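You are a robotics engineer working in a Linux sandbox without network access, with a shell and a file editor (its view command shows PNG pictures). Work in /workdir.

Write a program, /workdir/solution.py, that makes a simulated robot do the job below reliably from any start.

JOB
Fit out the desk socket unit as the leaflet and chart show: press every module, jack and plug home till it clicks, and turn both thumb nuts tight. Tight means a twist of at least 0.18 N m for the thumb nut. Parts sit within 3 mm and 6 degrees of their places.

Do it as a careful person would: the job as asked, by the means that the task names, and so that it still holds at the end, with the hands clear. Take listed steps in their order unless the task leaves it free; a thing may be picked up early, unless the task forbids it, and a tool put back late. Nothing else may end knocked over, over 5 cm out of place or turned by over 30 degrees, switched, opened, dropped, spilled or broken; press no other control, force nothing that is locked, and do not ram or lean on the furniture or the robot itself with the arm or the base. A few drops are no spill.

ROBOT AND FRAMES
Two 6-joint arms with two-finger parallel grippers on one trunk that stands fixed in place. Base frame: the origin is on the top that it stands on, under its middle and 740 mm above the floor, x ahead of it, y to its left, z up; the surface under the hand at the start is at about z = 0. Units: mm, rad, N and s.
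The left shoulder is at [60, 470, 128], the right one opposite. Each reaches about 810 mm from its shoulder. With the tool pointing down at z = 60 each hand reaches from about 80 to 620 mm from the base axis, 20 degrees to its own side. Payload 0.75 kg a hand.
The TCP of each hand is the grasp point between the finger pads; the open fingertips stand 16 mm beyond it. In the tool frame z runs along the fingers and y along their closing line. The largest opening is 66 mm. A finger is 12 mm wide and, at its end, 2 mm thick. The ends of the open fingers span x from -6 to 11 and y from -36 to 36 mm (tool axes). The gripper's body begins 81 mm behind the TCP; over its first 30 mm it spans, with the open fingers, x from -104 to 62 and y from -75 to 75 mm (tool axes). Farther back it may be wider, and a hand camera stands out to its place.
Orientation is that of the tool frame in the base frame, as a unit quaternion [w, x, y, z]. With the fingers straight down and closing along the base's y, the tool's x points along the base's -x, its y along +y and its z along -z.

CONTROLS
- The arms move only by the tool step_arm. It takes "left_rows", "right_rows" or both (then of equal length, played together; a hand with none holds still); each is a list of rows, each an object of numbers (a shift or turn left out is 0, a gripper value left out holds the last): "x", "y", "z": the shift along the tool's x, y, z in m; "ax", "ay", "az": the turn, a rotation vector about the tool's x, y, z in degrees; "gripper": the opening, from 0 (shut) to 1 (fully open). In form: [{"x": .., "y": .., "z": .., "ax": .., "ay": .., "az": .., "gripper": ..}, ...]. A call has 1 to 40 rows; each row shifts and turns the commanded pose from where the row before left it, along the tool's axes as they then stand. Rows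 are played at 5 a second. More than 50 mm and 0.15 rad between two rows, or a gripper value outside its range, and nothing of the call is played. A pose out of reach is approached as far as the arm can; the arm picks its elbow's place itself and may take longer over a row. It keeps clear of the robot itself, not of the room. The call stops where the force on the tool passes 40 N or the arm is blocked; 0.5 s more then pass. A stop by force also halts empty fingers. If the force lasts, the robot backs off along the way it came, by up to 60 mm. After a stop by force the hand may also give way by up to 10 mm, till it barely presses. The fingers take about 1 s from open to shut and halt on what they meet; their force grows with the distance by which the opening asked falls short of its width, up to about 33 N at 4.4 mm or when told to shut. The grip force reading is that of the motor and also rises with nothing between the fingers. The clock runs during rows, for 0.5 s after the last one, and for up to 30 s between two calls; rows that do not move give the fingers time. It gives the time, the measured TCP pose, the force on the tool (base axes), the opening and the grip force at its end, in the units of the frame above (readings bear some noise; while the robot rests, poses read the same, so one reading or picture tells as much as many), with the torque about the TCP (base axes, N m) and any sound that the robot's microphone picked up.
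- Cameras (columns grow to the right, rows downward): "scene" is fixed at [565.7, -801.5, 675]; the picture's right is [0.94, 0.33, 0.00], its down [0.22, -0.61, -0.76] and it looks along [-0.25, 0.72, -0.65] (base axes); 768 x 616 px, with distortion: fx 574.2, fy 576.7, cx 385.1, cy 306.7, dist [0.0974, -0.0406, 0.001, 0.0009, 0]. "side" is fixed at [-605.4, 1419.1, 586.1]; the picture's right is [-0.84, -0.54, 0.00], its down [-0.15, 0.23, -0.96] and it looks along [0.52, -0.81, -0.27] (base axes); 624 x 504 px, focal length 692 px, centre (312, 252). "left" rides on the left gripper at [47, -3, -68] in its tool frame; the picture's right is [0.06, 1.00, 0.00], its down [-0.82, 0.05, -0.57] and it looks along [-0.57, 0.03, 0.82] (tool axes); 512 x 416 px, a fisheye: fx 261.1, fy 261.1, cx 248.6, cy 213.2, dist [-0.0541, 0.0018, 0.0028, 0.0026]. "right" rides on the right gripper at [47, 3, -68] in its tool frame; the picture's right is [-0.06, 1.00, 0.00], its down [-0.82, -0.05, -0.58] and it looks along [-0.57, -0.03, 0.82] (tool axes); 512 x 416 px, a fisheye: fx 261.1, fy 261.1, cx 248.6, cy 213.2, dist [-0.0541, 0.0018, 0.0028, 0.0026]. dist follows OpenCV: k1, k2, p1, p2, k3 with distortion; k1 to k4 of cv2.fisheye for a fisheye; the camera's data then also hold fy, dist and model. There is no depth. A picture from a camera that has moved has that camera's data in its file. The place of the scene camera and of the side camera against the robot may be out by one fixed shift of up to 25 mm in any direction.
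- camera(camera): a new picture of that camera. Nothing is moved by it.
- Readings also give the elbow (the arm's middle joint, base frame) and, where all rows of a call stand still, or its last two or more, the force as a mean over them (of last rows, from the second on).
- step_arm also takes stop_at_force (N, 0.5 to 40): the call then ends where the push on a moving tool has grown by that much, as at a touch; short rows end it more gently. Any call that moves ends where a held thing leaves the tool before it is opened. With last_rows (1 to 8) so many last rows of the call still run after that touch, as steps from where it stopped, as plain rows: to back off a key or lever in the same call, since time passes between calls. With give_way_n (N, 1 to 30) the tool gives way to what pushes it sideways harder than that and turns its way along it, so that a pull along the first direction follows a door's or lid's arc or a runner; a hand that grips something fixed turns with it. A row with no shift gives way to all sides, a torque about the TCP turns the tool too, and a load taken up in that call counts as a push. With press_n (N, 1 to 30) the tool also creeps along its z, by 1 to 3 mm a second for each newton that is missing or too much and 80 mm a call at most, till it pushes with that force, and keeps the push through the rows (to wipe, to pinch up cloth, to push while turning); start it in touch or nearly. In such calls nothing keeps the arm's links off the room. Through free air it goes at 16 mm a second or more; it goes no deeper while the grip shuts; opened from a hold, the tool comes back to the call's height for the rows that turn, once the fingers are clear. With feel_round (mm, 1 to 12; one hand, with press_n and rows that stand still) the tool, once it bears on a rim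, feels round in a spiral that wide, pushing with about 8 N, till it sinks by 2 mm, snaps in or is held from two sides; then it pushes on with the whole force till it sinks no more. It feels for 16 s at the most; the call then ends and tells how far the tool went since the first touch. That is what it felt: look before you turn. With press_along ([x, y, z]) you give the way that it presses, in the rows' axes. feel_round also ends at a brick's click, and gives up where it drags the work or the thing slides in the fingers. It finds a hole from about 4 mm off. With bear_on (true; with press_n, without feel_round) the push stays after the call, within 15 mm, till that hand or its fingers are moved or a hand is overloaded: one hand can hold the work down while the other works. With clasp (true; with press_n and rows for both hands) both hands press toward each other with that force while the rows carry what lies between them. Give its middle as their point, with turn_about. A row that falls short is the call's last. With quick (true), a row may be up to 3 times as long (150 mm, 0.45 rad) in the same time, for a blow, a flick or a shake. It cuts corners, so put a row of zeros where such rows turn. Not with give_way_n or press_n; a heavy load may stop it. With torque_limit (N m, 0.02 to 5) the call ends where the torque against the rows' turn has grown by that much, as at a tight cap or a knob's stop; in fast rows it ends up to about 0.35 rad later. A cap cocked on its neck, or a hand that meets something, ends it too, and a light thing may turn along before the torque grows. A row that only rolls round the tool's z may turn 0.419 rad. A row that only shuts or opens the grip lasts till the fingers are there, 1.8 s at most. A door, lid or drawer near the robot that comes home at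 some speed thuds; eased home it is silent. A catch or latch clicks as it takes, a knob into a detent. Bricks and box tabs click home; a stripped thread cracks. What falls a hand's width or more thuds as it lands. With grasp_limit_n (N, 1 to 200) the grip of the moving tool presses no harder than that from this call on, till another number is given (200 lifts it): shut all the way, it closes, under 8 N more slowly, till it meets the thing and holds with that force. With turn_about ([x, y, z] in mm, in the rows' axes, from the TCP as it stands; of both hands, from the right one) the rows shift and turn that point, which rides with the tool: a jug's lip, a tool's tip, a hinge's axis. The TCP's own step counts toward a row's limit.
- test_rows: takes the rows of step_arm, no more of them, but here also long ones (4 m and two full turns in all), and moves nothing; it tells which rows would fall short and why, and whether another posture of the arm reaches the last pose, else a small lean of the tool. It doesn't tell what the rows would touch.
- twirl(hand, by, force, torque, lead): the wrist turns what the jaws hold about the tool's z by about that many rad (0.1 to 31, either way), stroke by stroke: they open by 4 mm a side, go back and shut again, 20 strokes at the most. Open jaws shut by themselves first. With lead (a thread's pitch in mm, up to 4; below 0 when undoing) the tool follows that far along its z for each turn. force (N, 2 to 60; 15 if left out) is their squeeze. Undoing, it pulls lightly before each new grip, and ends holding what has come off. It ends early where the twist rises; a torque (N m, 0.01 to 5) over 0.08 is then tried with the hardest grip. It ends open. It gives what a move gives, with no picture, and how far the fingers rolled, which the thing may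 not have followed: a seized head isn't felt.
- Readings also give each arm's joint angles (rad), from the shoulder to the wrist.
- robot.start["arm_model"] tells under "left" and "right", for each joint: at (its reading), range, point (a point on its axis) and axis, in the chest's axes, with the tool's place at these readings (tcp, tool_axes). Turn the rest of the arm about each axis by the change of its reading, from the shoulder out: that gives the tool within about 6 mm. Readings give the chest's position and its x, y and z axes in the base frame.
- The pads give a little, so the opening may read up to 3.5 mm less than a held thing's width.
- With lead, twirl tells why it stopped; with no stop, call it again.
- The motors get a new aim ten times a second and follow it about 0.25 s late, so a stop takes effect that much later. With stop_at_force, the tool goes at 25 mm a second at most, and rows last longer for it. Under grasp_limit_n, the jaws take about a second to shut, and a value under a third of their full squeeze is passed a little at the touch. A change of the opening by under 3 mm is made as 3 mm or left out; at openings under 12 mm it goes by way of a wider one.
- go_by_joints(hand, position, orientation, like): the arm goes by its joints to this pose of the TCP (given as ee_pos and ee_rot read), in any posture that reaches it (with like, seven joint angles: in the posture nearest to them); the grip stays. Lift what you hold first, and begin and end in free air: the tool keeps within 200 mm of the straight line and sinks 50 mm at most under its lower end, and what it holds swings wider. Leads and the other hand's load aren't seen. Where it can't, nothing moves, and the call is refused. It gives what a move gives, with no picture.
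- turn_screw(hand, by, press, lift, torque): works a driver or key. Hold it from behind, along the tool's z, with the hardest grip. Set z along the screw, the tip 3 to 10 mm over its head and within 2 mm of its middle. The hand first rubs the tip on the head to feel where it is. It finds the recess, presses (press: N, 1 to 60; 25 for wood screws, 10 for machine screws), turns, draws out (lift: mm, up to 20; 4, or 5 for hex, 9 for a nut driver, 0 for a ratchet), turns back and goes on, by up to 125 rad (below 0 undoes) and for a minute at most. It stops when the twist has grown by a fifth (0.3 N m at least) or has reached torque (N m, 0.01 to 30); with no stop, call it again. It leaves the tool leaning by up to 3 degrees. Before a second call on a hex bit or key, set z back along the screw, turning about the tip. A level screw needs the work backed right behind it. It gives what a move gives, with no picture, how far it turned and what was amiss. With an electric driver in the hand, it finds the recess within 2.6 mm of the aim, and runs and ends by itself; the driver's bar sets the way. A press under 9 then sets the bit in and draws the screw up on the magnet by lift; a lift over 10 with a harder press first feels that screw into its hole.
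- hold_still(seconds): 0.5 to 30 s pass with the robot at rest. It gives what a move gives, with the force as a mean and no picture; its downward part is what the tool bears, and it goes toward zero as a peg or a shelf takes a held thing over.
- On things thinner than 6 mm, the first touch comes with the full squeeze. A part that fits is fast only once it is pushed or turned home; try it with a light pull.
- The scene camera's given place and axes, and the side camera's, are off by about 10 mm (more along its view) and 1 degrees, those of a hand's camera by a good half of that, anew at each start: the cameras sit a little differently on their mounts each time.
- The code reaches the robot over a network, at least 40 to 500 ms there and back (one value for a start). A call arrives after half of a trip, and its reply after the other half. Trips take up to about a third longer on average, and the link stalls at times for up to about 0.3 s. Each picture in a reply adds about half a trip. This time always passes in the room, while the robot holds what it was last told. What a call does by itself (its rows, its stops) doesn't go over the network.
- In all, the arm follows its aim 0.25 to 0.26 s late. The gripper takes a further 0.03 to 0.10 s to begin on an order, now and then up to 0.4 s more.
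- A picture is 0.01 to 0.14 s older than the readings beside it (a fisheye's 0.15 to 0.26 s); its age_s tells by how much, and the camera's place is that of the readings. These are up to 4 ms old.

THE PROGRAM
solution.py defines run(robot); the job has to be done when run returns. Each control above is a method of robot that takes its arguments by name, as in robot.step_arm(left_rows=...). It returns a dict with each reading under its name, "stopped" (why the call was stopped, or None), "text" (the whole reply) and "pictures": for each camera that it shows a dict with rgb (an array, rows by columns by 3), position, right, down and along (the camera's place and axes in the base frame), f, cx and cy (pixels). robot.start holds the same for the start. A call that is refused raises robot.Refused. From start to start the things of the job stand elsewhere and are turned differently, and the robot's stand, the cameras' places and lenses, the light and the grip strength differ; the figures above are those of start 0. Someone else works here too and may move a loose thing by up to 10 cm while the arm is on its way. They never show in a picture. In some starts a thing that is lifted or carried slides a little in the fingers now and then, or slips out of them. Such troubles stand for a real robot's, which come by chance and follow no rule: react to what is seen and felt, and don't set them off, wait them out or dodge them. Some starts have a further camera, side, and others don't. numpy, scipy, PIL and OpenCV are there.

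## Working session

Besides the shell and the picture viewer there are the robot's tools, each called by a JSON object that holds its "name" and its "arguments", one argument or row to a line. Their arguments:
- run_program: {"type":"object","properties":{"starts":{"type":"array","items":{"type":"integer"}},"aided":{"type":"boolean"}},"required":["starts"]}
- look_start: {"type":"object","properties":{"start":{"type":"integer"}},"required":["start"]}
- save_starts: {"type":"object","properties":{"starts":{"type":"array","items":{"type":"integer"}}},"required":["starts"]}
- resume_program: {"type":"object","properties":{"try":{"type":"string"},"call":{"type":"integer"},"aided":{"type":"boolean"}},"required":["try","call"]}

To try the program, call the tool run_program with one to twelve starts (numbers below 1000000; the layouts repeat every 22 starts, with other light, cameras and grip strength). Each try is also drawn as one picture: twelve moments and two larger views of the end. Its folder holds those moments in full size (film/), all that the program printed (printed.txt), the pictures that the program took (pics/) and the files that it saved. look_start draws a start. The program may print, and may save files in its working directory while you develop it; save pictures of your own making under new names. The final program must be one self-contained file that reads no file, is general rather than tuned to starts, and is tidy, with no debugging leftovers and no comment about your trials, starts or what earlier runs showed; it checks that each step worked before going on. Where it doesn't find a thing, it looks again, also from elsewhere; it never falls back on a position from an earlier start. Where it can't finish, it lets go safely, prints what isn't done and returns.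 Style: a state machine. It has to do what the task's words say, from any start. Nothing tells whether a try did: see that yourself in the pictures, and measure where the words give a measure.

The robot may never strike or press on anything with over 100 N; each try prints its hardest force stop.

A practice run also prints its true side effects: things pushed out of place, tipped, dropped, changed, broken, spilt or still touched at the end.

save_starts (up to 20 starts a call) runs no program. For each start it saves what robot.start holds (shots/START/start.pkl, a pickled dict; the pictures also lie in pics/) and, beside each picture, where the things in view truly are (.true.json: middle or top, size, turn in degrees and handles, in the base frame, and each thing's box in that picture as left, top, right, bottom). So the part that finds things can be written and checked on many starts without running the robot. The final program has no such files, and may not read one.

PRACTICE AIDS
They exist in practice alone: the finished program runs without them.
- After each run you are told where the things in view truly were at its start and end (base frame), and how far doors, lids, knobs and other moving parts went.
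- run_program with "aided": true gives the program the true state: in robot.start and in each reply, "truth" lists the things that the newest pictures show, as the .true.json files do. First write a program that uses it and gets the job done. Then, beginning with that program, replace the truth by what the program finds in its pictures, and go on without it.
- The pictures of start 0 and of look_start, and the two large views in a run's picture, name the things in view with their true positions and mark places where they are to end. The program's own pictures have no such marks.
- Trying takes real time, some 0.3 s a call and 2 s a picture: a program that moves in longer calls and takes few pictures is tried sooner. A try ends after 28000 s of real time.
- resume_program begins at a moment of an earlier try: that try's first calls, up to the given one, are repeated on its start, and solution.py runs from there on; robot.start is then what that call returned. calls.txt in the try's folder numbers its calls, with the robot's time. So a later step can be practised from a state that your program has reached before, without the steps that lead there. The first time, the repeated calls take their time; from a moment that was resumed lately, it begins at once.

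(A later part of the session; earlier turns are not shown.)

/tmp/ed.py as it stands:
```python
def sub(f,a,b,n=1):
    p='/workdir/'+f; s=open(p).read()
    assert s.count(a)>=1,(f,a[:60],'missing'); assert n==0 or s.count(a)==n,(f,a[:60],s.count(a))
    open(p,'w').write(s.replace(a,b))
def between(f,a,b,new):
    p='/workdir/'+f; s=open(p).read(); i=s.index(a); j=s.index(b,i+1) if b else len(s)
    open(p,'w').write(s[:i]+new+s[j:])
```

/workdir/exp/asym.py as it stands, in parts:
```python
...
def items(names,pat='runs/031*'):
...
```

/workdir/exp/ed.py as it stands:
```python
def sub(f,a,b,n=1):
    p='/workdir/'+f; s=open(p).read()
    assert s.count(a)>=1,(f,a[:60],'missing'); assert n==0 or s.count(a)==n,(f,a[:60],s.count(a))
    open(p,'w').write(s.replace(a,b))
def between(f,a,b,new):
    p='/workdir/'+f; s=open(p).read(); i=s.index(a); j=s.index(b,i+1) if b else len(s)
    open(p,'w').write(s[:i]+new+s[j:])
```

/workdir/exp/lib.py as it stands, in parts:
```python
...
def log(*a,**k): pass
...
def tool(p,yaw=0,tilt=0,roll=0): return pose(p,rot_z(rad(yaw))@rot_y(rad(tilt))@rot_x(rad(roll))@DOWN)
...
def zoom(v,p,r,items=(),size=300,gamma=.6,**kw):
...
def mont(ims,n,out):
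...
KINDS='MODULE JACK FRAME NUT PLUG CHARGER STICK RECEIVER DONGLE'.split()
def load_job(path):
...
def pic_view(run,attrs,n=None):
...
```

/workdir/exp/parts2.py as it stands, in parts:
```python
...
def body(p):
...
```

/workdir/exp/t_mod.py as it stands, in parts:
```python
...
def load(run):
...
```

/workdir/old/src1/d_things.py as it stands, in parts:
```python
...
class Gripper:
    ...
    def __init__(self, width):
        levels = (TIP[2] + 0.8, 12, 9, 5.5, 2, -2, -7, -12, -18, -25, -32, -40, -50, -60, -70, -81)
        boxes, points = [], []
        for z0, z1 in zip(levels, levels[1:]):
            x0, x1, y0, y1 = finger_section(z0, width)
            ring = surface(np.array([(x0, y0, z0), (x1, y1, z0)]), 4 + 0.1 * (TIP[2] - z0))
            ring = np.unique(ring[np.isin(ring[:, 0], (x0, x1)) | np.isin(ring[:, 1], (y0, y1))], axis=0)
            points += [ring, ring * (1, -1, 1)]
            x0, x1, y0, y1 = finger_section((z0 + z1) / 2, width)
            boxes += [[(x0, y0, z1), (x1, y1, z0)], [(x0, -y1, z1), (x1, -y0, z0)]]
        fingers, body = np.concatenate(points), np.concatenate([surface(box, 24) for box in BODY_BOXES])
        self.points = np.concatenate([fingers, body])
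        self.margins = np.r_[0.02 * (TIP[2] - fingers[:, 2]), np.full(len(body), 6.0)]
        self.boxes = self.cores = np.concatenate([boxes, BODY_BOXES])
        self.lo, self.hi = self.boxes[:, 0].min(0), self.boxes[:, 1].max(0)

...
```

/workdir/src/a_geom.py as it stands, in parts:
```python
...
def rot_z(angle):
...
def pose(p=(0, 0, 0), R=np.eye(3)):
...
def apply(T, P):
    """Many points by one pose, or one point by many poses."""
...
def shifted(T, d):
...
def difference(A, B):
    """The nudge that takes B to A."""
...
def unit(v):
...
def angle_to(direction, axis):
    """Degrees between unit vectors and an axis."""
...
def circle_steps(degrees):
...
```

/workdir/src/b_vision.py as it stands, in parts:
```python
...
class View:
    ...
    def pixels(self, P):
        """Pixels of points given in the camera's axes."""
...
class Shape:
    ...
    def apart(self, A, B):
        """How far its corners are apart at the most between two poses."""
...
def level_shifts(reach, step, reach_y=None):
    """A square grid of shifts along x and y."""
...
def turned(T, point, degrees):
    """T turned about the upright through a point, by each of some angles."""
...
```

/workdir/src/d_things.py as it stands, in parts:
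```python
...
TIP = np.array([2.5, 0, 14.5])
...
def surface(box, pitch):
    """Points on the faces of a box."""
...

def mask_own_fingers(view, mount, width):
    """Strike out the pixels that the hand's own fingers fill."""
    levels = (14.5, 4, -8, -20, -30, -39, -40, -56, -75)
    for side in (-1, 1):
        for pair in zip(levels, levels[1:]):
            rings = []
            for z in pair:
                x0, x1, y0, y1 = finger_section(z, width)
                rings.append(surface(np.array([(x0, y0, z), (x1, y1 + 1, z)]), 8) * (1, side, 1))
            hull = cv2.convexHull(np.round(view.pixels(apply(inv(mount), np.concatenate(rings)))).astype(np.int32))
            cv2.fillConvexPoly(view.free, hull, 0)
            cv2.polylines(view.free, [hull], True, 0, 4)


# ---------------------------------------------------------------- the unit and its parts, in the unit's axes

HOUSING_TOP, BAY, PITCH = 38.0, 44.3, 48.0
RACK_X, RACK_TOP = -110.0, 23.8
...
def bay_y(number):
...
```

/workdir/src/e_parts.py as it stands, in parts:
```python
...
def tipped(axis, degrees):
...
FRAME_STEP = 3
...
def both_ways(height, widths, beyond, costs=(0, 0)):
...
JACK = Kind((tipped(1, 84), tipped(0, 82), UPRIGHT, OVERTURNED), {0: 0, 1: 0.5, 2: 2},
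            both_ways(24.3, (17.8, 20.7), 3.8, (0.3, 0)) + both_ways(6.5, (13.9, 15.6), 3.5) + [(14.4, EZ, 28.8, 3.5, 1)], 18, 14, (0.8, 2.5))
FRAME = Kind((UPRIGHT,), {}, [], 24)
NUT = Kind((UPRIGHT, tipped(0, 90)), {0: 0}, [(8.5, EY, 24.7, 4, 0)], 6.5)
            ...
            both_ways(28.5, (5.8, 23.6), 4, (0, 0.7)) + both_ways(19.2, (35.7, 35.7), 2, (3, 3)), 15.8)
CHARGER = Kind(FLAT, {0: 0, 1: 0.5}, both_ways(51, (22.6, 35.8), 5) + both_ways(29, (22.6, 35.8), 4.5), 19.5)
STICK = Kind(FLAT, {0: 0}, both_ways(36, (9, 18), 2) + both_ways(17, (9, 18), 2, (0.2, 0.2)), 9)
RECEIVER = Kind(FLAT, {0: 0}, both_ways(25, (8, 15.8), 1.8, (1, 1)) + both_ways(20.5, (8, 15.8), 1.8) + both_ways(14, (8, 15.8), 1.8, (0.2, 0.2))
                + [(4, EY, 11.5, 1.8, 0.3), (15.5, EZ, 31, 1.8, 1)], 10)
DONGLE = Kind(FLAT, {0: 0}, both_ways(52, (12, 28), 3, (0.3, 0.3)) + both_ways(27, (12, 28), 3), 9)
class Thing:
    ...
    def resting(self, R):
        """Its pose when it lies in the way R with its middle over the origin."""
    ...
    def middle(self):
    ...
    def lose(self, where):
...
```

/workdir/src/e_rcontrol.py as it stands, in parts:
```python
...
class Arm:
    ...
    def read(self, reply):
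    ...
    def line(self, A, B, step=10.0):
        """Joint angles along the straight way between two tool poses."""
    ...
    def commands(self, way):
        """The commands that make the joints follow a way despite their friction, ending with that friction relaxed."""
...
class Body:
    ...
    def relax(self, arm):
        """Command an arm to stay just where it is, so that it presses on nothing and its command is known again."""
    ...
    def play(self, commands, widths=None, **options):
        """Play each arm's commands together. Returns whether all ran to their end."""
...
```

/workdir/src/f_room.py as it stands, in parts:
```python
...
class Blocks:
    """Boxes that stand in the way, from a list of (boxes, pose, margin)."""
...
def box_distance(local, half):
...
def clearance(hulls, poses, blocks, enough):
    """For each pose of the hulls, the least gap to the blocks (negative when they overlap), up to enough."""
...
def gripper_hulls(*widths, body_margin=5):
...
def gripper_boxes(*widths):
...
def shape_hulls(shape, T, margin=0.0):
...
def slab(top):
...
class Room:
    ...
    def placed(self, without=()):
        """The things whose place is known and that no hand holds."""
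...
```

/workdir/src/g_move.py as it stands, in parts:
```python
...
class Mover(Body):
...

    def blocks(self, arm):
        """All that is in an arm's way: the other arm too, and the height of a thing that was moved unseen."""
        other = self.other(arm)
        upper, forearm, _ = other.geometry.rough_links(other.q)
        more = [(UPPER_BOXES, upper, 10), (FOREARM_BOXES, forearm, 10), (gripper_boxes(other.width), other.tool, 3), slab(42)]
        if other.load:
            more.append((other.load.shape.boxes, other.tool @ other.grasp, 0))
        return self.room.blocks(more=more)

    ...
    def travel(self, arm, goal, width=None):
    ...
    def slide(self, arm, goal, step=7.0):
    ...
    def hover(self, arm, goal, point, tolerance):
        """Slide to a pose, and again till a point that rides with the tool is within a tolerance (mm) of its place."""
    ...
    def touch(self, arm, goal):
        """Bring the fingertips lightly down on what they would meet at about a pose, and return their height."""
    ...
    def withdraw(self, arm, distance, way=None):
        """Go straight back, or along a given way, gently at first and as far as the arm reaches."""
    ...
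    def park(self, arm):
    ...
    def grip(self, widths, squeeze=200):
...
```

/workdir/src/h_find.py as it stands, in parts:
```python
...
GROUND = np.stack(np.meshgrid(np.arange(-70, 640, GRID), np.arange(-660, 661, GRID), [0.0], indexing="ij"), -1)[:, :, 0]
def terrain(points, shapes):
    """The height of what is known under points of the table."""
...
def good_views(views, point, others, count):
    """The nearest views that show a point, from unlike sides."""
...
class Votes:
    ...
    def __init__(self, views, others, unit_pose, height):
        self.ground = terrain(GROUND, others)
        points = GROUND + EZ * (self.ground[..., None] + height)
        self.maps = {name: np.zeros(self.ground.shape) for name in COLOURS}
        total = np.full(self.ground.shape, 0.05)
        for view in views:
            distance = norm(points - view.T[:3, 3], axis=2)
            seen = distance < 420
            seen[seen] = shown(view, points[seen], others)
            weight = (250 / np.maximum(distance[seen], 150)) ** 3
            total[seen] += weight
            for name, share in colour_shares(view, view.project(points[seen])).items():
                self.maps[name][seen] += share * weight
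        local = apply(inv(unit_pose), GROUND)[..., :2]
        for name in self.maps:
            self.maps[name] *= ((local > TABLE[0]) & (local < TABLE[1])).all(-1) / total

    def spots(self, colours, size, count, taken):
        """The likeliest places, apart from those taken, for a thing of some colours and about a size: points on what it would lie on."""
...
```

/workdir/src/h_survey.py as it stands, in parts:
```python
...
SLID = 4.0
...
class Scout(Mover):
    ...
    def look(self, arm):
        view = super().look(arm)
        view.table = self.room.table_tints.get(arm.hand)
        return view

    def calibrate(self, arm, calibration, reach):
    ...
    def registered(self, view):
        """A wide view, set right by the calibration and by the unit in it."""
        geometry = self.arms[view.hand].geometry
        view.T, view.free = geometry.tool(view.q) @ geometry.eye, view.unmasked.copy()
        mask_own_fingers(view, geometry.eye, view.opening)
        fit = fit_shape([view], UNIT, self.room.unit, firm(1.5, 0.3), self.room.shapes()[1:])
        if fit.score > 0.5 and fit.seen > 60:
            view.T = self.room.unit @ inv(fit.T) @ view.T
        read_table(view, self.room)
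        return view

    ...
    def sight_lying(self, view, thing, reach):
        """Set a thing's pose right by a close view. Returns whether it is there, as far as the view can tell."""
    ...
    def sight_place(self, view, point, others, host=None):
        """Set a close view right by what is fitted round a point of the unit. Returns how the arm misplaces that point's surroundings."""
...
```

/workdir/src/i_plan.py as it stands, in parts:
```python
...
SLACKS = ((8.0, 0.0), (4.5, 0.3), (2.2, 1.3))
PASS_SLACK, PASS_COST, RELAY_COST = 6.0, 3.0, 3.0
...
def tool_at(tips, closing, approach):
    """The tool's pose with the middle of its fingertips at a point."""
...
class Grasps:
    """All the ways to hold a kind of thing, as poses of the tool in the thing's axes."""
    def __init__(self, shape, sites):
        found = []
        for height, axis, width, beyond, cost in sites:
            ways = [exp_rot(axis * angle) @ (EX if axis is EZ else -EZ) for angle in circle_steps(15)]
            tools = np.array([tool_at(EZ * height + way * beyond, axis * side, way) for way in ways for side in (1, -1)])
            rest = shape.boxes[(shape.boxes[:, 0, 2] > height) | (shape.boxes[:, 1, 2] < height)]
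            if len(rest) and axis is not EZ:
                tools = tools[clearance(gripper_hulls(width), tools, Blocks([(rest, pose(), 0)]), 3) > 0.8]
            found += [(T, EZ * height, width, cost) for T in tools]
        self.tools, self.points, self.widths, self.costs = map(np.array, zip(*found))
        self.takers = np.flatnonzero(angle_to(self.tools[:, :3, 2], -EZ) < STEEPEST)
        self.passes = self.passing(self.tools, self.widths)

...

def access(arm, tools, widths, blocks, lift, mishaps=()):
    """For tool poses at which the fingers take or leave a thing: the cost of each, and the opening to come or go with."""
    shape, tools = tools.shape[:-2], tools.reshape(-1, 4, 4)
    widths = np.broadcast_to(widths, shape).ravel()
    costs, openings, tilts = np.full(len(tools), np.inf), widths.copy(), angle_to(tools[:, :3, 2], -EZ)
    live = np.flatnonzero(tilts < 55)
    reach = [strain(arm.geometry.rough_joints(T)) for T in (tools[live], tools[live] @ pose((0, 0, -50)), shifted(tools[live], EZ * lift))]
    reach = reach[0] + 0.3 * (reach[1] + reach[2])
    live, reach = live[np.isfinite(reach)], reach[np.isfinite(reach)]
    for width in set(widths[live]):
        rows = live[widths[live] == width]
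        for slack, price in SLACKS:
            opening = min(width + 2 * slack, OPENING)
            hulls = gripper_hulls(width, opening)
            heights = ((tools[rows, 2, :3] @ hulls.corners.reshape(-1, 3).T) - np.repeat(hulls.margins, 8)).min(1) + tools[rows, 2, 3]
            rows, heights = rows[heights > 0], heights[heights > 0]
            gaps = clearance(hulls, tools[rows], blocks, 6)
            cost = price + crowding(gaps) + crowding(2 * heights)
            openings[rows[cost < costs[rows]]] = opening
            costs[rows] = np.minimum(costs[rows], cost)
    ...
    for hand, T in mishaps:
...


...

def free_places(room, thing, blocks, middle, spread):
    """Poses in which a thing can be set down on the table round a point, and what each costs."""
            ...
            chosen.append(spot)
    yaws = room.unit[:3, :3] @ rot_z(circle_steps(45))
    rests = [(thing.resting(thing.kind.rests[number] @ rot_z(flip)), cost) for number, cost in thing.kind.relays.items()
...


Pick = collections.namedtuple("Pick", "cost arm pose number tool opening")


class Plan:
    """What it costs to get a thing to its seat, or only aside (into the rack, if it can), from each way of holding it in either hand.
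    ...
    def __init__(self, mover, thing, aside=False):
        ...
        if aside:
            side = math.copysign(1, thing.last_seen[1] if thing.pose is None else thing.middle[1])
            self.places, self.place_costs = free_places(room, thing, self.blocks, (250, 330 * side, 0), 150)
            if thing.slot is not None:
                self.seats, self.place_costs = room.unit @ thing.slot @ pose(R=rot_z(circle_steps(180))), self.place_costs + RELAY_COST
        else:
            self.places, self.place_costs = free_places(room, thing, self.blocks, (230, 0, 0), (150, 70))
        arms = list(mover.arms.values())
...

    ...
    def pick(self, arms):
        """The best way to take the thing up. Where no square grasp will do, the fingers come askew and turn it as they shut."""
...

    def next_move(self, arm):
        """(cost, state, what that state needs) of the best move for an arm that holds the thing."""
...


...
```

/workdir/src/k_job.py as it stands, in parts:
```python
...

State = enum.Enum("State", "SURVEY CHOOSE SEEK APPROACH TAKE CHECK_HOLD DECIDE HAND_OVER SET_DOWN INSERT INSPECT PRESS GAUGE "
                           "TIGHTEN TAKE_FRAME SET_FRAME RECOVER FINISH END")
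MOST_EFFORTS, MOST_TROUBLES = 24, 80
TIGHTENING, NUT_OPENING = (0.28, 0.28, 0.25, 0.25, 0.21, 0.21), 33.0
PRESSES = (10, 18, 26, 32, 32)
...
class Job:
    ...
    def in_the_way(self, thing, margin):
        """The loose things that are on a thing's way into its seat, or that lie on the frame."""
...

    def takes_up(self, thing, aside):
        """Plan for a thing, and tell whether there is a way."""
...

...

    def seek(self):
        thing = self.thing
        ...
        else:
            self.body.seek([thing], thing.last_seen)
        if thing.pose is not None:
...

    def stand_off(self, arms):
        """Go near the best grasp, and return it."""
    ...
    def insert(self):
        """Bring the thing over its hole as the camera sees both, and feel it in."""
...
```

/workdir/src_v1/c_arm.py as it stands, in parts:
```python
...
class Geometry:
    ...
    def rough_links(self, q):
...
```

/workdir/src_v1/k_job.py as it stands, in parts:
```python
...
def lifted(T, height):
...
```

```bash
cd /workdir && python - <<'EOF'
import json,glob
for s in (4,1):
    L=json.load(open(glob.glob(f'shots/{s}/pics/*scene*.true.json')[0]))['things']
    for t in L[7:]: print(s,{k:v for k,v in t.items() if k not in('box',)})
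EOF
python - <<'EOF'
import sys; sys.path.insert(0,'/workdir/exp')
from lib import *
w=pickle.load(open('runs/031_start4/wide.pkl','rb')); views=[pic_view('runs/031_start4',a) for a in w['views']]
p=np.array([239,-20,12.]); vs=good_views(views,p,[],3)
mont([zoom(v,p,70,size=330) for v in vs],3,'v/a.png')
EOF
```

```text
4 {'name': 'blank module', 'centre': [340.0, 434.0, 21.0], 'size': [47.0, 47.0, 42.0], 'yaw': -66.0, 'tilt': 0, 'foot_top_z': [0.0, 42.0]}
4 {'name': 'network jack', 'centre': [345.0, 362.0, 9.0], 'size': [21.0, 18.0, 29.0], 'yaw': 125.0, 'tilt': 84, 'foot_top_z': [-2.0, 19.0]}
4 {'name': 'video jack', 'centre': [295.0, 266.0, 11.0], 'size': [21.0, 18.0, 29.0], 'yaw': 176.0, 'tilt': 100, 'foot_top_z': [0.0, 23.0]}
4 {'name': 'network jack', 'centre': [393.0, 288.0, 9.0], 'size': [21.0, 18.0, 29.0], 'yaw': -106.0, 'tilt': 84, 'foot_top_z': [-2.0, 19.0]}
4 {'name': 'audio jack', 'centre': [113.0, -129.0, 9.0], 'size': [21.0, 18.0, 29.0], 'yaw': -170.0, 'tilt': 84, 'foot_top_z': [-2.0, 19.0]}
4 {'name': 'memory stick', 'centre': [185.0, 55.0, 40.0], 'size': [18.0, 9.0, 49.0], 'yaw': -90.0, 'tilt': 0, 'foot_top_z': [15.0, 64.0]}
4 {'name': 'receiver dongle', 'centre': [220.0, -292.0, 4.0], 'size': [16.0, 8.0, 31.0], 'yaw': 131.0, 'tilt': 90, 'foot_top_z': [0.0, 8.0]}
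4 {'name': 'video dongle', 'centre': [185.0, -45.0, 50.0], 'size': [28.0, 12.0, 69.0], 'yaw': -90.0, 'tilt': 0, 'foot_top_z': [15.0, 84.0]}
4 {'name': 'phone charger', 'centre': [239.0, -20.0, 12.0], 'size': [36.0, 23.0, 63.0], 'yaw': 173.0, 'tilt': 90, 'foot_top_z': [0.0, 23.0]}
1 {'name': 'blank module', 'centre': [423.0, 232.0, 21.0], 'size': [47.0, 47.0, 42.0], 'yaw': -6.0, 'tilt': 0, 'foot_top_z': [0.0, 42.0]}
1 {'name': 'network jack', 'centre': [178.0, 63.0, 9.0], 'size': [21.0, 18.0, 29.0], 'yaw': 136.0, 'tilt': 84, 'foot_top_z': [-2.0, 19.0]}
1 {'name': 'video jack', 'centre': [277.0, -36.0, 9.0], 'size': [21.0, 18.0, 29.0], 'yaw': 76.0, 'tilt': 84, 'foot_top_z': [-2.0, 19.0]}
1 {'name': 'network jack', 'centre': [273.0, 150.0, 9.0], 'size': [21.0, 18.0, 29.0], 'yaw': 83.0, 'tilt': 84, 'foot_top_z': [-2.0, 19.0]}
1 {'name': 'audio jack', 'centre': [118.0, 223.0, 9.0], 'size': [21.0, 18.0, 29.0], 'yaw': -25.0, 'tilt': 84, 'foot_top_z': [-2.0, 19.0]}
1 {'name': 'memory stick', 'centre': [235.0, 5.0, 40.0], 'size': [18.0, 9.0, 49.0], 'yaw': -90.0, 'tilt': 0, 'foot_top_z': [15.0, 64.0]}
1 {'name': 'receiver dongle', 'centre': [347.0, -101.0, 8.0], 'size': [16.0, 8.0, 31.0], 'yaw': 92.0, 'tilt': 90, 'foot_top_z': [4.0, 12.0]}
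1 {'name': 'video dongle', 'centre': [235.0, -95.0, 50.0], 'size': [28.0, 12.0, 69.0], 'yaw': -90.0, 'tilt': 0, 'foot_top_z': [15.0, 84.0]}
1 {'name': 'phone charger', 'centre': [432.0, -380.0, 12.0], 'size': [36.0, 23.0, 63.0], 'yaw': 113.0, 'tilt': 90, 'foot_top_z': [0.0, 23.0]}
```

View /workdir/v/a.png

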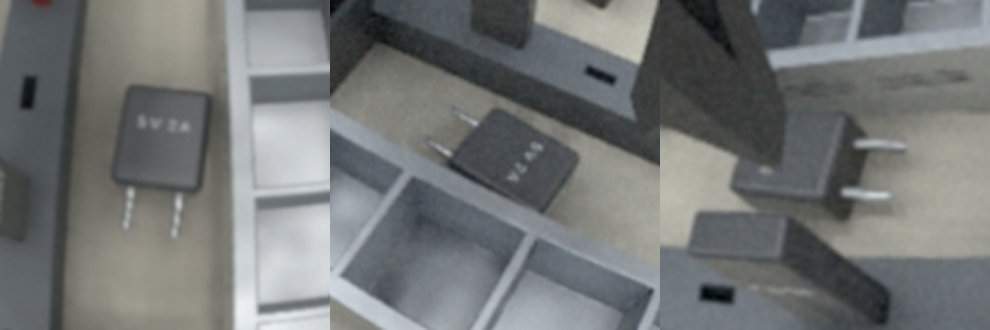

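```bash
cd /workdir && cat > /tmp/e3.py <<'EOF'
import sys; sys.path.insert(0,'/workdir/exp')
from ed import *
sub('src/e_parts.py','both_ways(29, (22.6, 35.8), 4.5), 19.5)','both_ways(29, (22.6, 35.8), 4.5) + [(41.1, EZ, 43.3, -2.5, 1)], 19.5)')
sub('src/i_plan.py','''            rest = shape.boxes[(shape.boxes[:, 0, 2] > height) | (shape.boxes[:, 1, 2] < height)]
            if len(rest) and axis is not EZ:
                tools = tools[clearance(gripper_hulls(width), tools, Blocks([(rest, pose(), 0)]), 3) > 0.8]
''','''            rest = shape.boxes[np.abs(shape.boxes[:, :, 2].mean(1) - height) > np.ptp(shape.boxes[:, :, 2], axis=1) / 2 + axis[2] * width / 4]
            if len(rest):
                tools = tools[clearance(gripper_hulls(width), tools, Blocks([(rest, pose(), 0)]), 3) > 0.5]
''')
sub('src/i_plan.py','''    def next_move(self, arm):''','''    def drag(self, arms):
        """The best way to drag the thing, with the shut fingertips on its top, to where it can be taken."""
        thing, grasps, hulls = self.thing, self.grasps, shape_hulls(self.thing.shape, pose())
        goals = np.concatenate([shifted(T, level_shifts(18, 2)) for T in turned(thing.pose, thing.middle, np.arange(-45, 46, 15))])
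        room = min(clearance(hulls, lifted(thing.pose, 1.5)[None], self.blocks, 2)[0], 0.5)
        goals = goals[clearance(hulls, lifted(goals, 1.5), self.blocks, 2) >= room]
        plumb = np.flatnonzero(angle_to(grasps.tools[:, :3, 2] @ thing.pose[:3, :3].T, -EZ) < 10)
        box = max(thing.shape.boxes, key=lambda box: np.prod(box[1] - box[0]))
        top = apply(thing.pose, box.mean(0)) + EZ * (np.abs(thing.pose[2, :3]) @ (box[1] - box[0]) / 2 - 0.5)
        points = top + level_shifts(6, 2)
        points = points[box_distance(apply(inv(thing.pose), points - EZ * 2.5) - box.mean(0), (box[1] - box[0]) / 2 - 2) < 0.1]
        leans = [np.eye(3)] + [tipped(axis, degrees) for axis in (0, 1) for degrees in (-15, 15)]
        turns = np.concatenate([self.mover.room.unit[:3, :3] @ lean @ rot_z(circle_steps(45)) @ DOWN for lean in leans])
        tools = pose(points[:, None] - turns @ TIP, turns).reshape(-1, 4, 4)
        options = [Drag(np.inf, None, None, None)]
        for arm in arms if len(plumb) and len(goals) and len(tools) else ():
            costs = access(arm, goals[:, None] @ grasps.tools[plumb], grasps.widths[plumb], self.blocks, 45)[0] + (grasps.costs + self.values[arm])[plumb]
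            costs = costs.min(1) + norm(apply(goals, thing.shape.middle) - thing.middle, axis=1) / 20 + 3 * norm((goals - thing.pose)[:, :3, :3], axis=(1, 2))
            goal = goals[costs.argmin()]
            ends = access(arm, np.array([tools, goal @ inv(thing.pose) @ tools]), 0.0, self.blocks, 45, thing.mishaps, ((0, 0),))[0].sum(0) / 2
            ends += norm(apply(tools, TIP) - top, axis=1) / 5
            options.append(Drag(costs.min() + ends.min() + RELAY_COST, arm, inv(thing.pose) @ tools[ends.argmin()], goal))
        return min(options, key=lambda option: option.cost)

    def next_move(self, arm):''')
sub('src/i_plan.py','def access(arm, tools, widths, blocks, lift, mishaps=()):','def access(arm, tools, widths, blocks, lift, mishaps=(), slacks=SLACKS):')
sub('src/i_plan.py','        for slack, price in SLACKS:','        for slack, price in slacks:')
sub('src/i_plan.py','''Pick = collections.namedtuple("Pick", "cost arm pose number tool opening")
''','''Pick = collections.namedtuple("Pick", "cost arm pose number tool opening")
Drag = collections.namedtuple("Drag", "cost arm tool goal")
''')
between('src/k_job.py','    def takes_up(self, thing, aside):','    def seek(self):','''    def start_on(self, thing, aside):
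        """Plan for a thing. Returns the state that begins with it, or None if there is no way."""
        if thing.efforts >= MOST_EFFORTS:
            return None
        self.thing, thing.efforts = thing, thing.efforts + 1
        self.plan = Plan(self.body, thing, aside)
        cost = self.plan.pick(self.arms).cost
        if cost > AWKWARD and not thing.entered and thing.pose[2, 2] < 0.9:
            self.detail = self.plan.drag(self.arms)
            log("  drag %.1f for %.1f" % (self.detail.cost, cost))
            if self.detail.cost < cost:
                return State.DRAG
        return State.APPROACH if np.isfinite(cost) else None

    def set_aside(self, things):
        return next(filter(None, (self.start_on(thing, True) for thing in dict.fromkeys(things))), None)

    def choose(self):
        """Take the leaflet's steps in their order; first find what is lost, and clear away what is in the way."""
        todo = [t for t in self.room.things if not t.home]
        stage = min((t.stage for t in todo), default=math.inf)
        self.thing = next((t for t in todo if t.pose is None and t.searches < (3 if t.stage == stage else 1)), None)
        if self.thing:
            return State.SEEK
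        due = [t for t in todo if t.stage == stage and t.pose is not None and t.efforts < MOST_EFFORTS]
        due.sort(key=lambda t: (not t.entered, t.efforts // 8, round(t.shape.hi[2]), abs(t.middle[1])))
        early = [t for t in todo if t.entered and t.host and not t.clicked and (not t.host.entered or t.stage > FRAME_STEP >= stage)]
        blockers = {t: [] if t.entered else self.in_the_way(t, -1) for t in due}
        if state := self.set_aside(sum(blockers.values(), early)):
            return state
        for thing in (t for t in due if not blockers[t]):
            if thing.kind is FRAME or thing.entered:
                self.thing, thing.efforts = thing, thing.efforts + 1
                doubtful = thing.host and thing.host.twofold and not thing.clicked and (thing.on_trial or thing.presses)
                return {FRAME: State.TAKE_FRAME, NUT: State.TIGHTEN}.get(thing.kind, State.GAUGE if doubtful else State.PRESS)
            if state := self.start_on(thing, False):
                return state
        for thing in due:
            near = [t for t in self.room.placed([thing]) if not (t.home or t.entered or t.kind is FRAME)
                    and norm(t.middle - thing.middle) < t.shape.radius + thing.shape.radius + 25]
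            if state := self.set_aside(near + self.in_the_way(thing, 25)):
                return state
        for thing in due:
            thing.efforts += 6
            thing.lose(thing.middle)
        return State.CHOOSE if due else State.FINISH

''')
sub('src/k_job.py','self.body.seek([thing], thing.last_seen)','self.body.seek([t for t in self.room.things if t.pose is None and t.colour == thing.colour], thing.last_seen)')
sub('src/k_job.py','''    def stand_off(self, arms):''','''    def drag(self):
        """Drag a thing that lies too near a wall with the shut fingertips."""
        body, thing, (_, arm, tool, goal) = self.body, self.thing, self.detail
        self.arm, self.attempt, planned = arm, (arm.hand, thing.pose @ tool), thing.pose
        body.park(body.other(arm))
        body.travel(arm, lifted(thing.pose @ tool, 48), 50)
        view = body.look(arm)
        error = body.sight_place(view, apply(inv(self.room.unit), thing.middle), [])
        if not body.sight_lying(view, thing, 7.5):
            thing.lose(thing.middle)
        elif thing.shape.apart(thing.pose, planned) < SLID:
            body.grip({arm: 0})
            start, end = error @ thing.pose @ tool, error @ goal @ tool
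            body.slide(arm, lifted(start, 12))
            sink = body.touch(arm, start) - apply(start, TIP)[2] - 4
            here, aim = lifted(start, sink), lifted(end, sink)
            for _ in range(3):
                body.play({arm: arm.commands(arm.line(here, aim, 1.5))[:-1]})
                log("  dragged", (arm.tool - end)[:3, 3], arm.force)
                here, aim = aim, shifted(aim, np.clip((end - arm.tool)[:3, 3] * (1, 1, 0), -3, 3))
            body.relax(arm)
            thing.pose = goal
            body.withdraw(arm, 48, EZ)
        return State.CHOOSE

    def stand_off(self, arms):''')
sub('src/k_job.py','SEEK APPROACH','SEEK DRAG APPROACH')
sub('src/k_job.py','MOST_EFFORTS, MOST_TROUBLES = 24, 80\n','MOST_EFFORTS, MOST_TROUBLES = 30, 80\nAWKWARD = 13\n')
sub('src/h_find.py','''            self.maps[name] *= ((local > TABLE[0]) & (local < TABLE[1])).all(-1) / total
''','''            self.maps[name] *= ((local > TABLE[0]) & (local < TABLE[1])).all(-1) * (terrain(GROUND, TRUNK) == 0) / total
''')
sub('src/h_find.py','''        local = apply(inv(unit_pose), GROUND)[..., :2]
        for name in self.maps:
            self.maps[name] *= ((local > TABLE[0]) & (local < TABLE[1])).all(-1) * (terrain(GROUND, TRUNK) == 0) / total
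''','''        local = apply(inv(unit_pose), GROUND)[..., :2]
        open_table = ((local > TABLE[0]) & (local < TABLE[1])).all(-1) & (terrain(GROUND, TRUNK) == 0)
        for name in self.maps:
            self.maps[name] *= open_table / total
''')
sub('src/h_survey.py','''        view.table = self.room.table_tints.get(arm.hand)
        return view
''','''        view.table, view.limbs = self.room.table_tints.get(arm.hand), self.limbs(self.other(arm)) + self.limbs(arm)[:1]
        return view
''')
sub('src/h_survey.py','''        mask_own_fingers(view, geometry.eye, view.opening)
''','''        mask_own_fingers(view, geometry.eye, view.opening)
        for boxes, T, margin in view.limbs:
            for box in boxes:
                strike_out(view, apply(inv(view.T) @ T, surface(box + [[-margin], [margin]], 25)))
''')
sub('src/d_things.py','''def mask_own_fingers(view, mount, width):''','''def strike_out(view, points):
    """Strike out the pixels that a convex solid fills, given by points on it in the camera's axes."""
    points = points[points[:, 2] > 0]
    if len(points):
        hull = cv2.convexHull(np.round(view.pixels(points)).astype(np.int32))
        cv2.fillConvexPoly(view.free, hull, 0)
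        cv2.polylines(view.free, [hull], True, 0, 4)


def mask_own_fingers(view, mount, width):''')
between('src/d_things.py','            hull = cv2.convexHull(np.round(view.pixels(apply(inv(mount)','\n\n# ---------------------------------------------------------------- the unit and','''            strike_out(view, apply(inv(mount), np.concatenate(rings)))
''')
between('src/g_move.py','    def blocks(self, arm):','        if other.load:','''    def limbs(self, arm):
        """An arm's upper arm, forearm and hand, each as (boxes, pose, margin)."""
        upper, forearm, _ = arm.geometry.rough_links(arm.q)
        return [(UPPER_BOXES, upper, 10), (FOREARM_BOXES, forearm, 10), (gripper_boxes(arm.width), arm.tool, 3)]

    def blocks(self, arm):
        """All that is in an arm's way: the other arm too, and the height of a thing that was moved unseen."""
        other = self.other(arm)
        more = self.limbs(other) + [slab(42)]
''')
EOF
python /tmp/e3.py; python --version; cat src/0_head.py; grep -n "takes_up" src/*.py exp/*.py
cat > exp/t_drag.py <<'EOF'
import sys; sys.path.insert(0,'/workdir/exp')
from lib import *
import json
for s in (5,):
    for t in json.load(open(glob.glob(f'/workdir/shots/{s}/pics/*scene*.true.json')[0]))['things']:
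        if t['name'] in('audio jack','top frame'): print(t)
job,_=load_job(sorted(glob.glob('/workdir/runs/031_start4/st/*.pkl'),key=lambda f:int(f.split('/')[-1][:-4]))[0]); room=job.room; N={t.name:t for t in room.things}
def tryit(t):
    t0=time.time(); p=Plan(job.body,t); k=p.pick(job.arms); t1=time.time(); d=p.drag(job.arms)
    print(t.name,'pick %.1f'%k.cost,p.grasps.widths[k.number],k.opening,'drag %.1f'%d.cost,'%.1fs %.1fs'%(t1-t0,time.time()-t1))
    if d.arm: print('   ',d.arm.hand,apply(d.goal,t.shape.middle)-t.middle,np.degrees(difference(d.goal,t.pose)[5]),'tips',apply(t.pose@d.tool,TIP)-t.middle,'tilt %.0f'%angle_to((t.pose@d.tool)[:3,2],-EZ))
    return d
tryit(N['charger'])
r=N['receiver']; r.pose=room.unit@pose((2,-86,4),rot_z(rad(2)))@r.resting(r.kind.rests[0]); d=tryit(r)
if d.arm: r.pose=d.goal; tryit(r)
for k in KINDS:
    kk=globals()[k]
    if kk.sites: g=Grasps([t for t in room.things if t.kind is kk][0].shape,kk.sites); print(k,len(g.tools),collections.Counter(zip(g.points[:,2].tolist(),g.widths.tolist())))
EOF
python exp/t_drag.py
```

```text
Python 3.13.15
"""Fits out the desk socket unit: modules, jacks, top frame, thumb nuts, safety plug and charger, dongles.

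The hands' cameras first look at the unit from several postures, which tells how the arms' readings err, and then at the
whole table, where each part is found by its colour and edges. A planner picks for each part the hand, the grasp and any
hand-over or regrasp that brings it upright over its seat; it is felt into the hole, pushed till it clicks and then looked at.
Job, at the end of the file, is the state machine."""
exp/lab_gauge.py:7:        if not job.takes_up(thing,aside): log('NO WAY',thing.name); return
{'name': 'top frame', 'centre': [395.0, 35.0, 17.0], 'size': [406.0, 58.0, 10.0], 'yaw': -90.0, 'tilt': 0, 'foot_top_z': [12.0, 22.0], 'box': [271, 222, 470, 331]}
{'name': 'audio jack', 'centre': [286.0, 78.0, 13.0], 'size': [21.0, 18.0, 29.0], 'yaw': -178.0, 'tilt': 84, 'foot_top_z': [2.0, 23.0], 'box': [382, 309, 397, 318]}
charger pick 4.8 43.3 59.3 drag 7.8 1.7s 2.1s
    right [0. 0. 0.] 0.0 tips [ 1.2   9.68 10.88] tilt 0
receiver pick inf 8.0 8.0 drag inf 2.8s 1.8s
MODULE 152 Counter({(38.5, 46.8): 96, (12.0, 42.7): 56})
JACK 198 Counter({(24.3, 17.8): 48, (24.3, 20.7): 48, (14.4, 28.8): 48, (6.5, 15.6): 28, (6.5, 13.9): 26})
NUT 48 Counter({(8.5, 24.7): 48})
PLUG 138 Counter({(19.2, 35.7): 96, (28.5, 23.6): 22, (28.5, 5.8): 20})
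CHARGER 208 Counter({(51.0, 22.6): 48, (51.0, 35.8): 48, (29.0, 22.6): 48, (29.0, 35.8): 48, (41.1, 43.3): 16})
STICK 192 Counter({(36.0, 9): 48, (36.0, 18): 48, (17.0, 9): 48, (17.0, 18): 48})
RECEIVER 356 Counter({(25.0, 8.0): 48, (25.0, 15.8): 48, (20.5, 8.0): 48, (20.5, 15.8): 48, (14.0, 8.0): 48, (14.0, 15.8): 48, (15.5, 31.0): 48, (4.0, 11.5): 20})
DONGLE 192 Counter({(52.0, 12): 48, (52.0, 28): 48, (27.0, 12): 48, (27.0, 28): 48})
```

```bash
cd /workdir && cat >> exp/t_drag.py <<'EOF'
r.pose=room.unit@pose((6,-96,4),rot_z(rad(0)))@r.resting(r.kind.rests[0])
p=Plan(job.body,r,True); g=p.grasps; plumb=np.flatnonzero(angle_to(g.tools[:,:3,2]@r.pose[:3,:3].T,-EZ)<10)
for k in plumb:
    T=r.pose@g.tools[k]; print(g.points[k,2],g.widths[k],apply(inv(room.unit)@T,TIP),[clearance(gripper_hulls(g.widths[k],g.widths[k]+s),T[None],p.blocks,6).round(1) for s in(0,4.4,9)],[p.values[a][k].round(1) for a in job.arms])
print([ (t.name,t.middle.round()) for t in room.placed() if norm(t.middle-r.middle)<130])
EOF
python exp/t_drag.py | tail -14
```

```text
PLUG 138 Counter({(19.2, 35.7): 96, (28.5, 23.6): 22, (28.5, 5.8): 20})
CHARGER 208 Counter({(51.0, 22.6): 48, (51.0, 35.8): 48, (29.0, 22.6): 48, (29.0, 35.8): 48, (41.1, 43.3): 16})
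STICK 192 Counter({(36.0, 9): 48, (36.0, 18): 48, (17.0, 9): 48, (17.0, 18): 48})
RECEIVER 356 Counter({(25.0, 8.0): 48, (25.0, 15.8): 48, (20.5, 8.0): 48, (20.5, 15.8): 48, (14.0, 8.0): 48, (14.0, 15.8): 48, (15.5, 31.0): 48, (4.0, 11.5): 20})
DONGLE 192 Counter({(52.0, 12): 48, (52.0, 28): 48, (27.0, 12): 48, (27.0, 28): 48})
25.0 15.8 [ 15.5 -96.    6.2] [array([-9.3]), array([-9.3]), array([-9.3])] [np.float64(inf), np.float64(0.2)]
25.0 15.8 [ 15.5 -96.    6.2] [array([-4.2]), array([-4.2]), array([-4.6])] [np.float64(inf), np.float64(0.3)]
20.5 15.8 [ 11.  -96.    6.2] [array([-4.8]), array([-4.8]), array([-4.8])] [np.float64(inf), np.float64(0.2)]
20.5 15.8 [ 11.  -96.    6.2] [array([-1.3]), array([-2.6]), array([-4.6])] [np.float64(inf), np.float64(0.3)]
14.0 15.8 [  4.5 -96.    6.2] [array([-1.3]), array([-2.6]), array([-4.6])] [np.float64(inf), np.float64(0.3)]
14.0 15.8 [  4.5 -96.    6.2] [array([-1.3]), array([-2.6]), array([-4.6])] [np.float64(inf), np.float64(0.2)]
15.5 31.0 [  6.  -96.    6.2] [array([-7.2]), array([-8.5]), array([-8.5])] [np.float64(inf), np.float64(0.2)]
15.5 31.0 [  6.  -96.    6.2] [array([-7.2]), array([-8.5]), array([-8.5])] [np.float64(inf), np.float64(0.2)]
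[('black carrier', array([ 222., -128.,   21.])), ('charger', array([237., -21.,  11.])), ('receiver', array([299., -62.,   8.])), ('video dongle', array([183., -45.,  50.]))]
```

```bash
cd /workdir && python - <<'EOF'
import sys; sys.path.insert(0,'/workdir/exp')
from ed import *
sub('src/e_parts.py','[(4, EY, 11.5, 1.8, 0.3),','[(4, EY, 11.5, 1.8, 0.3), (1.8, EY, 11.5, 1.8, 2),')
EOF
cat > exp/lab_bay.py <<'EOF'
import sys; sys.path.insert(0,'/workdir/exp')
import lib
from lib import *
done=[]
def hook(job,state):
    if done or state is not State.CHOOSE or int(os.getcwd().split('start')[-1]) not in (1,5): return
    done.append(1); body,room=job.body,job.room; arm=body.arms['left']; log=lib.log
    try:
        body.park(body.other(arm)); mouth=np.array([0,bay_y(1 if os.getcwd().endswith('5') else 2),38.])
        for yaw,widths,dx in ((0,(0,12,18,24,30,36),0),(45,(12,22),0),(0,(0,),14),(0,(0,),-14)):
            goal=tool_at(apply(room.unit,mouth+(dx,0,0)),room.unit[:3,:3]@rot_z(rad(yaw))@EY,-EZ)
            body.travel(arm,lifted(goal,30),50); err=body.sight_place(body.look(arm),mouth,[]); goal=err@goal
            for w in widths:
                body.grip({arm:w}); body.hover(arm,lifted(goal,4),TIP,1.0)
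                body.play({arm:[arm.command]*22},press_n=3,press_along=(-arm.tool[2,:3]).tolist())
                log('  LAB',yaw,w,dx,arm.width,apply(inv(err@room.unit),apply(arm.tool,TIP))-mouth,arm.force)
                body.withdraw(arm,goal[2,3]+8-arm.tool[2,3],EZ)
            body.withdraw(arm,25,EZ)
    except Trouble as t: log('LAB TROUBLE',t); body.withdraw(arm,50,EZ)
EOF
python exp/t_drag.py | sed -n 2,8p
cat > solution.py <<'EOF'
import sys; sys.path.insert(0,'/workdir/exp')
import dev, lab_bay
from lib import *
def run(robot): dev.run(robot,hook=lab_bay.hook,stop=lambda job,state: job.body.robot.t>3600)
EOF
python -m pyflakes --version; python - <<'EOF'
import subprocess,glob
t=open('/workdir/src/0_head.py').read()+''.join(open(f).read() for f in sorted(glob.glob('/workdir/src/[a-y]_*.py')))
import ast,builtins
tree=ast.parse(t); names={n.id for n in ast.walk(tree) if isinstance(n,ast.Name) and isinstance(n.ctx,ast.Load)}
defs={n.id for n in ast.walk(tree) if isinstance(n,ast.Name) and isinstance(n.ctx,ast.Store)}|{n.name for n in ast.walk(tree) if isinstance(n,(ast.FunctionDef,ast.ClassDef,ast.ExceptHandler))}|{n.arg for n in ast.walk(tree) if isinstance(n,ast.arg)}|{(a.asname or a.name) for n in ast.walk(tree) if isinstance(n,(ast.Import,ast.ImportFrom)) for a in n.names}
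print(names-defs-set(dir(builtins)))
EOF
```

```text
{'name': 'audio jack', 'centre': [286.0, 78.0, 13.0], 'size': [21.0, 18.0, 29.0], 'yaw': -178.0, 'tilt': 84, 'foot_top_z': [2.0, 23.0], 'box': [382, 309, 397, 318]}
charger pick 4.8 43.3 59.3 drag 7.8 1.5s 1.9s
    right [0. 0. 0.] 0.0 tips [ 1.2   9.68 10.88] tilt 0
receiver pick inf 8.0 8.0 drag inf 2.0s 1.4s
MODULE 152 Counter({(38.5, 46.8): 96, (12.0, 42.7): 56})
JACK 198 Counter({(24.3, 17.8): 48, (24.3, 20.7): 48, (14.4, 28.8): 48, (6.5, 15.6): 28, (6.5, 13.9): 26})
NUT 48 Counter({(8.5, 24.7): 48})
{'show', 'log'}
python3.13: No module named pyflakes
```

```bash
cd /workdir && python exp/t_drag.py | tail -11 | cut -c1-170
```

```text
25.0 15.8 [ 15.5 -96.    6.2] [array([-9.3]), array([-9.3]), array([-9.3])] [np.float64(inf), np.float64(0.2)]
25.0 15.8 [ 15.5 -96.    6.2] [array([-4.2]), array([-4.2]), array([-4.6])] [np.float64(inf), np.float64(0.3)]
20.5 15.8 [ 11.  -96.    6.2] [array([-4.8]), array([-4.8]), array([-4.8])] [np.float64(inf), np.float64(0.2)]
20.5 15.8 [ 11.  -96.    6.2] [array([-1.3]), array([-2.6]), array([-4.6])] [np.float64(inf), np.float64(0.3)]
14.0 15.8 [  4.5 -96.    6.2] [array([-1.3]), array([-2.6]), array([-4.6])] [np.float64(inf), np.float64(0.3)]
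14.0 15.8 [  4.5 -96.    6.2] [array([-1.3]), array([-2.6]), array([-4.6])] [np.float64(inf), np.float64(0.2)]
1.8 11.5 [ -7.7 -96.    6.2] [array([0.7]), array([-1.4]), array([-2.6])] [np.float64(inf), np.float64(0.2)]
1.8 11.5 [ -7.7 -96.    6.2] [array([-2.5]), array([-2.5]), array([-2.6])] [np.float64(inf), np.float64(0.2)]
15.5 31.0 [  6.  -96.    6.2] [array([-7.2]), array([-8.5]), array([-8.5])] [np.float64(inf), np.float64(0.2)]
15.5 31.0 [  6.  -96.    6.2] [array([-7.2]), array([-8.5]), array([-8.5])] [np.float64(inf), np.float64(0.2)]
[('black carrier', array([ 222., -128.,   21.])), ('charger', array([237., -21.,  11.])), ('receiver', array([299., -62.,   8.])), ('video dongle', array([183., -45.,  50
```

```bash
cd /workdir && cat > /tmp/d.py <<'EOF'
import sys; sys.path.insert(0,'/workdir/exp')
from lib import *
import lib
job,_=load_job(sorted(glob.glob('/workdir/runs/031_start4/st/*.pkl'),key=lambda f:int(f.split('/')[-1][:-4]))[0]); room=job.room; N={t.name:t for t in room.things}
r=N['receiver']; r.pose=room.unit@pose((2,-86,4),rot_z(rad(2)))@r.resting(r.kind.rests[0])
p=Plan(job.body,r,True); a0=lib.access
def acc(*a,**k):
    o=a0(*a,**k); print(a[0].hand,o[0].shape,np.isfinite(o[0]).sum(),o[0].min()); return o
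lib.access=acc; print(p.drag(job.arms).cost, [np.isfinite(p.values[a]).sum() for a in job.arms])
EOF
python /tmp/d.py
```

```text
left (310, 10) 0 inf
left (2, 1720) 562 0.2679395215372382
right (310, 10) 0 inf
right (2, 1720) 915 0.03125306612355046
inf [np.int64(0), np.int64(58)]
```

```bash
cd /workdir && python - <<'EOF'
import sys; sys.path.insert(0,'/workdir/exp')
from ed import *
between('src/i_plan.py','def free_places(','    yaws = room.unit','''def free_places(room, thing, blocks, middles, spread):
    """Poses in which a thing can be set down on the table round some points, and what each costs."""
    spots = level_shifts(180, 10, 480) + (290, 0, 0)
    local = (spots + EZ * 4) @ blocks.back[:, :3, :3].reshape(-1, 3).T
    free = box_distance(local.reshape(len(spots), -1, 3) + blocks.back[:, :3, 3], blocks.half).min(1)
    chosen = []
    for number, middle in enumerate(middles, 1):
        rating = norm((spots[:, :2] - middle) / spread, axis=1) + 3 * np.exp(-(free - 0.6 * thing.shape.radius) / 14)
        for spot in spots[np.argsort(rating)[:400]]:
            if len(chosen) < 6 * number / len(middles) and all(norm(spot - other) > 42 for other in chosen):
                chosen.append(spot)
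''')
sub('src/i_plan.py','''            side = math.copysign(1, thing.last_seen[1] if thing.pose is None else thing.middle[1])
            self.places, self.place_costs = free_places(room, thing, self.blocks, (250, 330 * side, 0), 150)
''','''            self.places, self.place_costs = free_places(room, thing, self.blocks, ((250, 330), (250, -330)), 150)
''')
sub('src/i_plan.py','self.blocks, (230, 0, 0), (150, 70))','self.blocks, ((230, 0),), (150, 70))')
sub('src/i_plan.py','self.blocks, 2)[0], 0.5)','self.blocks, 2)[0], 0)')
EOF
cat >> /tmp/d.py <<'EOF'
lib.access=a0
def tryit(t):
    t0=time.time(); p=Plan(job.body,t,True); k=p.pick(job.arms); t1=time.time(); d=p.drag(job.arms)
    print(t.name,'pick %.1f'%k.cost,k.arm.hand,p.grasps.widths[k.number],k.opening,'drag %.1f'%d.cost,'%.1fs %.1fs'%(t1-t0,time.time()-t1))
    if d.arm: print('   ',d.arm.hand,apply(d.goal,t.shape.middle)-t.middle,np.degrees(difference(d.goal,t.pose)[5]),'tips',apply(t.pose@d.tool,TIP)-t.middle,'tilt %.0f'%angle_to((t.pose@d.tool)[:3,2],-EZ))
    return d
r.pose=tryit(r).goal; tryit(r)
j=N['green jack']; j.pose=room.unit@pose((-9,43,4),rot_z(rad(92)))@j.resting(j.kind.rests[0]); j.pose=tryit(j).goal; tryit(j)
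EOF
python /tmp/d.py
```

```text
left (337, 10) 0 inf
left (2, 1720) 562 0.2679395215372382
right (337, 10) 0 inf
right (2, 1720) 915 0.03125306612355046
inf [np.int64(58), np.int64(58)]
receiver pick inf left 8.0 8.0 drag inf 0.5s 1.9sTraceback (most recent call last):
  File "/tmp/d.py", line 16, in <module>
    r.pose=tryit(r).goal; tryit(r)
                          ~~~~~^^^
  File "/tmp/d.py", line 12, in tryit
    t0=time.time(); p=Plan(job.body,t,True); k=p.pick(job.arms); t1=time.time(); d=p.drag(job.arms)
                                               ~~~~~~^^^^^^^^^^
  File "/workdir/src/i_plan.py", line 156, in pick
    poses, grasps, options = self.thing.pose @ pose(R=rot_z(circle_steps(360 / self.thing.turns))), self.grasps, []
                             ~~~~~~~~~~~~~~~~^~~~~~~~~~~~~~~~~~~~~~~~~~~~~~~~~~~~~~~~~~~~~~~~~~~~~
ValueError: matmul: Input operand 0 does not have enough dimensions (has 0, gufunc core with signature (n?,k),(k,m?)->(n?,m?) requires 1)
```

```bash
cd /workdir && python - <<'EOF'
import sys; sys.path.insert(0,'/workdir/exp')
from ed import *
sub('src/i_plan.py','''        goals = np.concatenate([shifted(T, level_shifts(18, 2)) for T in turned(thing.pose, thing.middle, np.arange(-45, 46, 15))])
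''','''        along = self.mover.room.unit[:3, :3].T @ thing.pose[:3, 2]
        squaring = 45 - (math.degrees(math.atan2(along[1], along[0])) + 45) % 90
        goals = np.concatenate([shifted(T, level_shifts(16, 1)) for T in turned(thing.pose, thing.middle, (0, squaring))])
''')
EOF
python /tmp/d.py
```

```text
left (533, 10) 19 10.318219798428604
left (2, 1720) 542 0.32206490432747564
right (533, 10) 19 9.838087888095751
right (2, 1720) 970 0.06946506540650746
16.815862067048567 [np.int64(58), np.int64(58)]
receiver pick inf left 8.0 8.0 drag 16.8 0.5s 3.6s
    right [  0. -10.   0.] -1.9999999999426927 tips [ 3.   -1.84  3.5 ] tilt 0
receiver pick 12.4 right 11.5 15.9 drag 15.4 0.5s 4.5s
    right [0. 0. 0.] 0.0 tips [ 5.   -0.02  3.5 ] tilt 0
green jack pick inf left 17.8 17.8 drag 25.6 1.4s 2.7s
    right [9. 2. 0.] -1.9999999999426932 tips [-0.28  8.95  9.86] tilt 15
green jack pick 21.9 right 15.6 20.0 drag 24.7 0.8s 3.0s
    right [0. 0. 0.] 0.0 tips [0.03 8.95 9.86] tilt 15
```

```bash
cd /workdir && python - <<'EOF'
import sys; sys.path.insert(0,'/workdir/exp')
from ed import *
between('src/i_plan.py','        box = max(thing.shape.boxes, key=','        leans = [np.eye(3)]','''        points = []
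        for middle, half in zip(thing.shape.boxes.mean(1), np.ptp(thing.shape.boxes, axis=1) / 2):
            top = apply(thing.pose, middle) + EZ * (np.abs(thing.pose[2, :3]) @ half - 0.5) + level_shifts(6, 2)
            points += list(top[box_distance(apply(inv(thing.pose), top - EZ * 3) - middle, half - 2.5) < 0.5])
''')
sub('src/i_plan.py','tools = pose(points[:, None] - turns @ TIP, turns)','tools = pose(np.reshape(points, (-1, 1, 3)) - turns @ TIP, turns)')
sub('src/i_plan.py','ends += norm(apply(tools, TIP) - top, axis=1) / 5','ends += norm((apply(tools, TIP) - thing.middle)[:, :2], axis=1) / 4')
sub('src/e_parts.py','both_ways(6.5, (13.9, 15.6), 3.5) + [(14.4, EZ, 28.8, 3.5, 1)], 18','both_ways(6.5, (13.9, 15.6), 3.5) + both_ways(10, (13.9, 15.6), -1, (2, 2))\n            + [(14.4, EZ, 28.8, 3.5, 1)], 18')
EOF
python /tmp/d.py | tail -8
cat > solution.py <<'EOF'
import sys; sys.path.insert(0,'/workdir/exp')
import dev, lab_bay
from lib import *
def run(robot): dev.run(robot,hook=lab_bay.hook,stop=lambda job,state: job.body.robot.t>1000 or state is State.CHOOSE and any(t.home for t in job.room.things))
EOF
```

```text
receiver pick inf left 8.0 8.0 drag 16.7 0.5s 3.4s
    right [  0. -10.   0.] -1.9999999999426927 tips [-1.   -1.84  3.5 ] tilt 0
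receiver pick 12.4 right 11.5 15.9 drag 15.5 0.4s 4.1s
    right [0. 0. 0.] 0.0 tips [-1.   -0.02  3.5 ] tilt 0
green jack pick inf left 17.8 17.8 drag 19.8 1.2s 2.6s
    left [8. 5. 0.] 0.0 tips [0.17 0.63 6.84] tilt 0
green jack pick 16.2 right 15.6 20.0 drag 19.2 0.8s 3.2s
    right [0. 0. 0.] 0.0 tips [0.17 0.63 6.84] tilt 15
```

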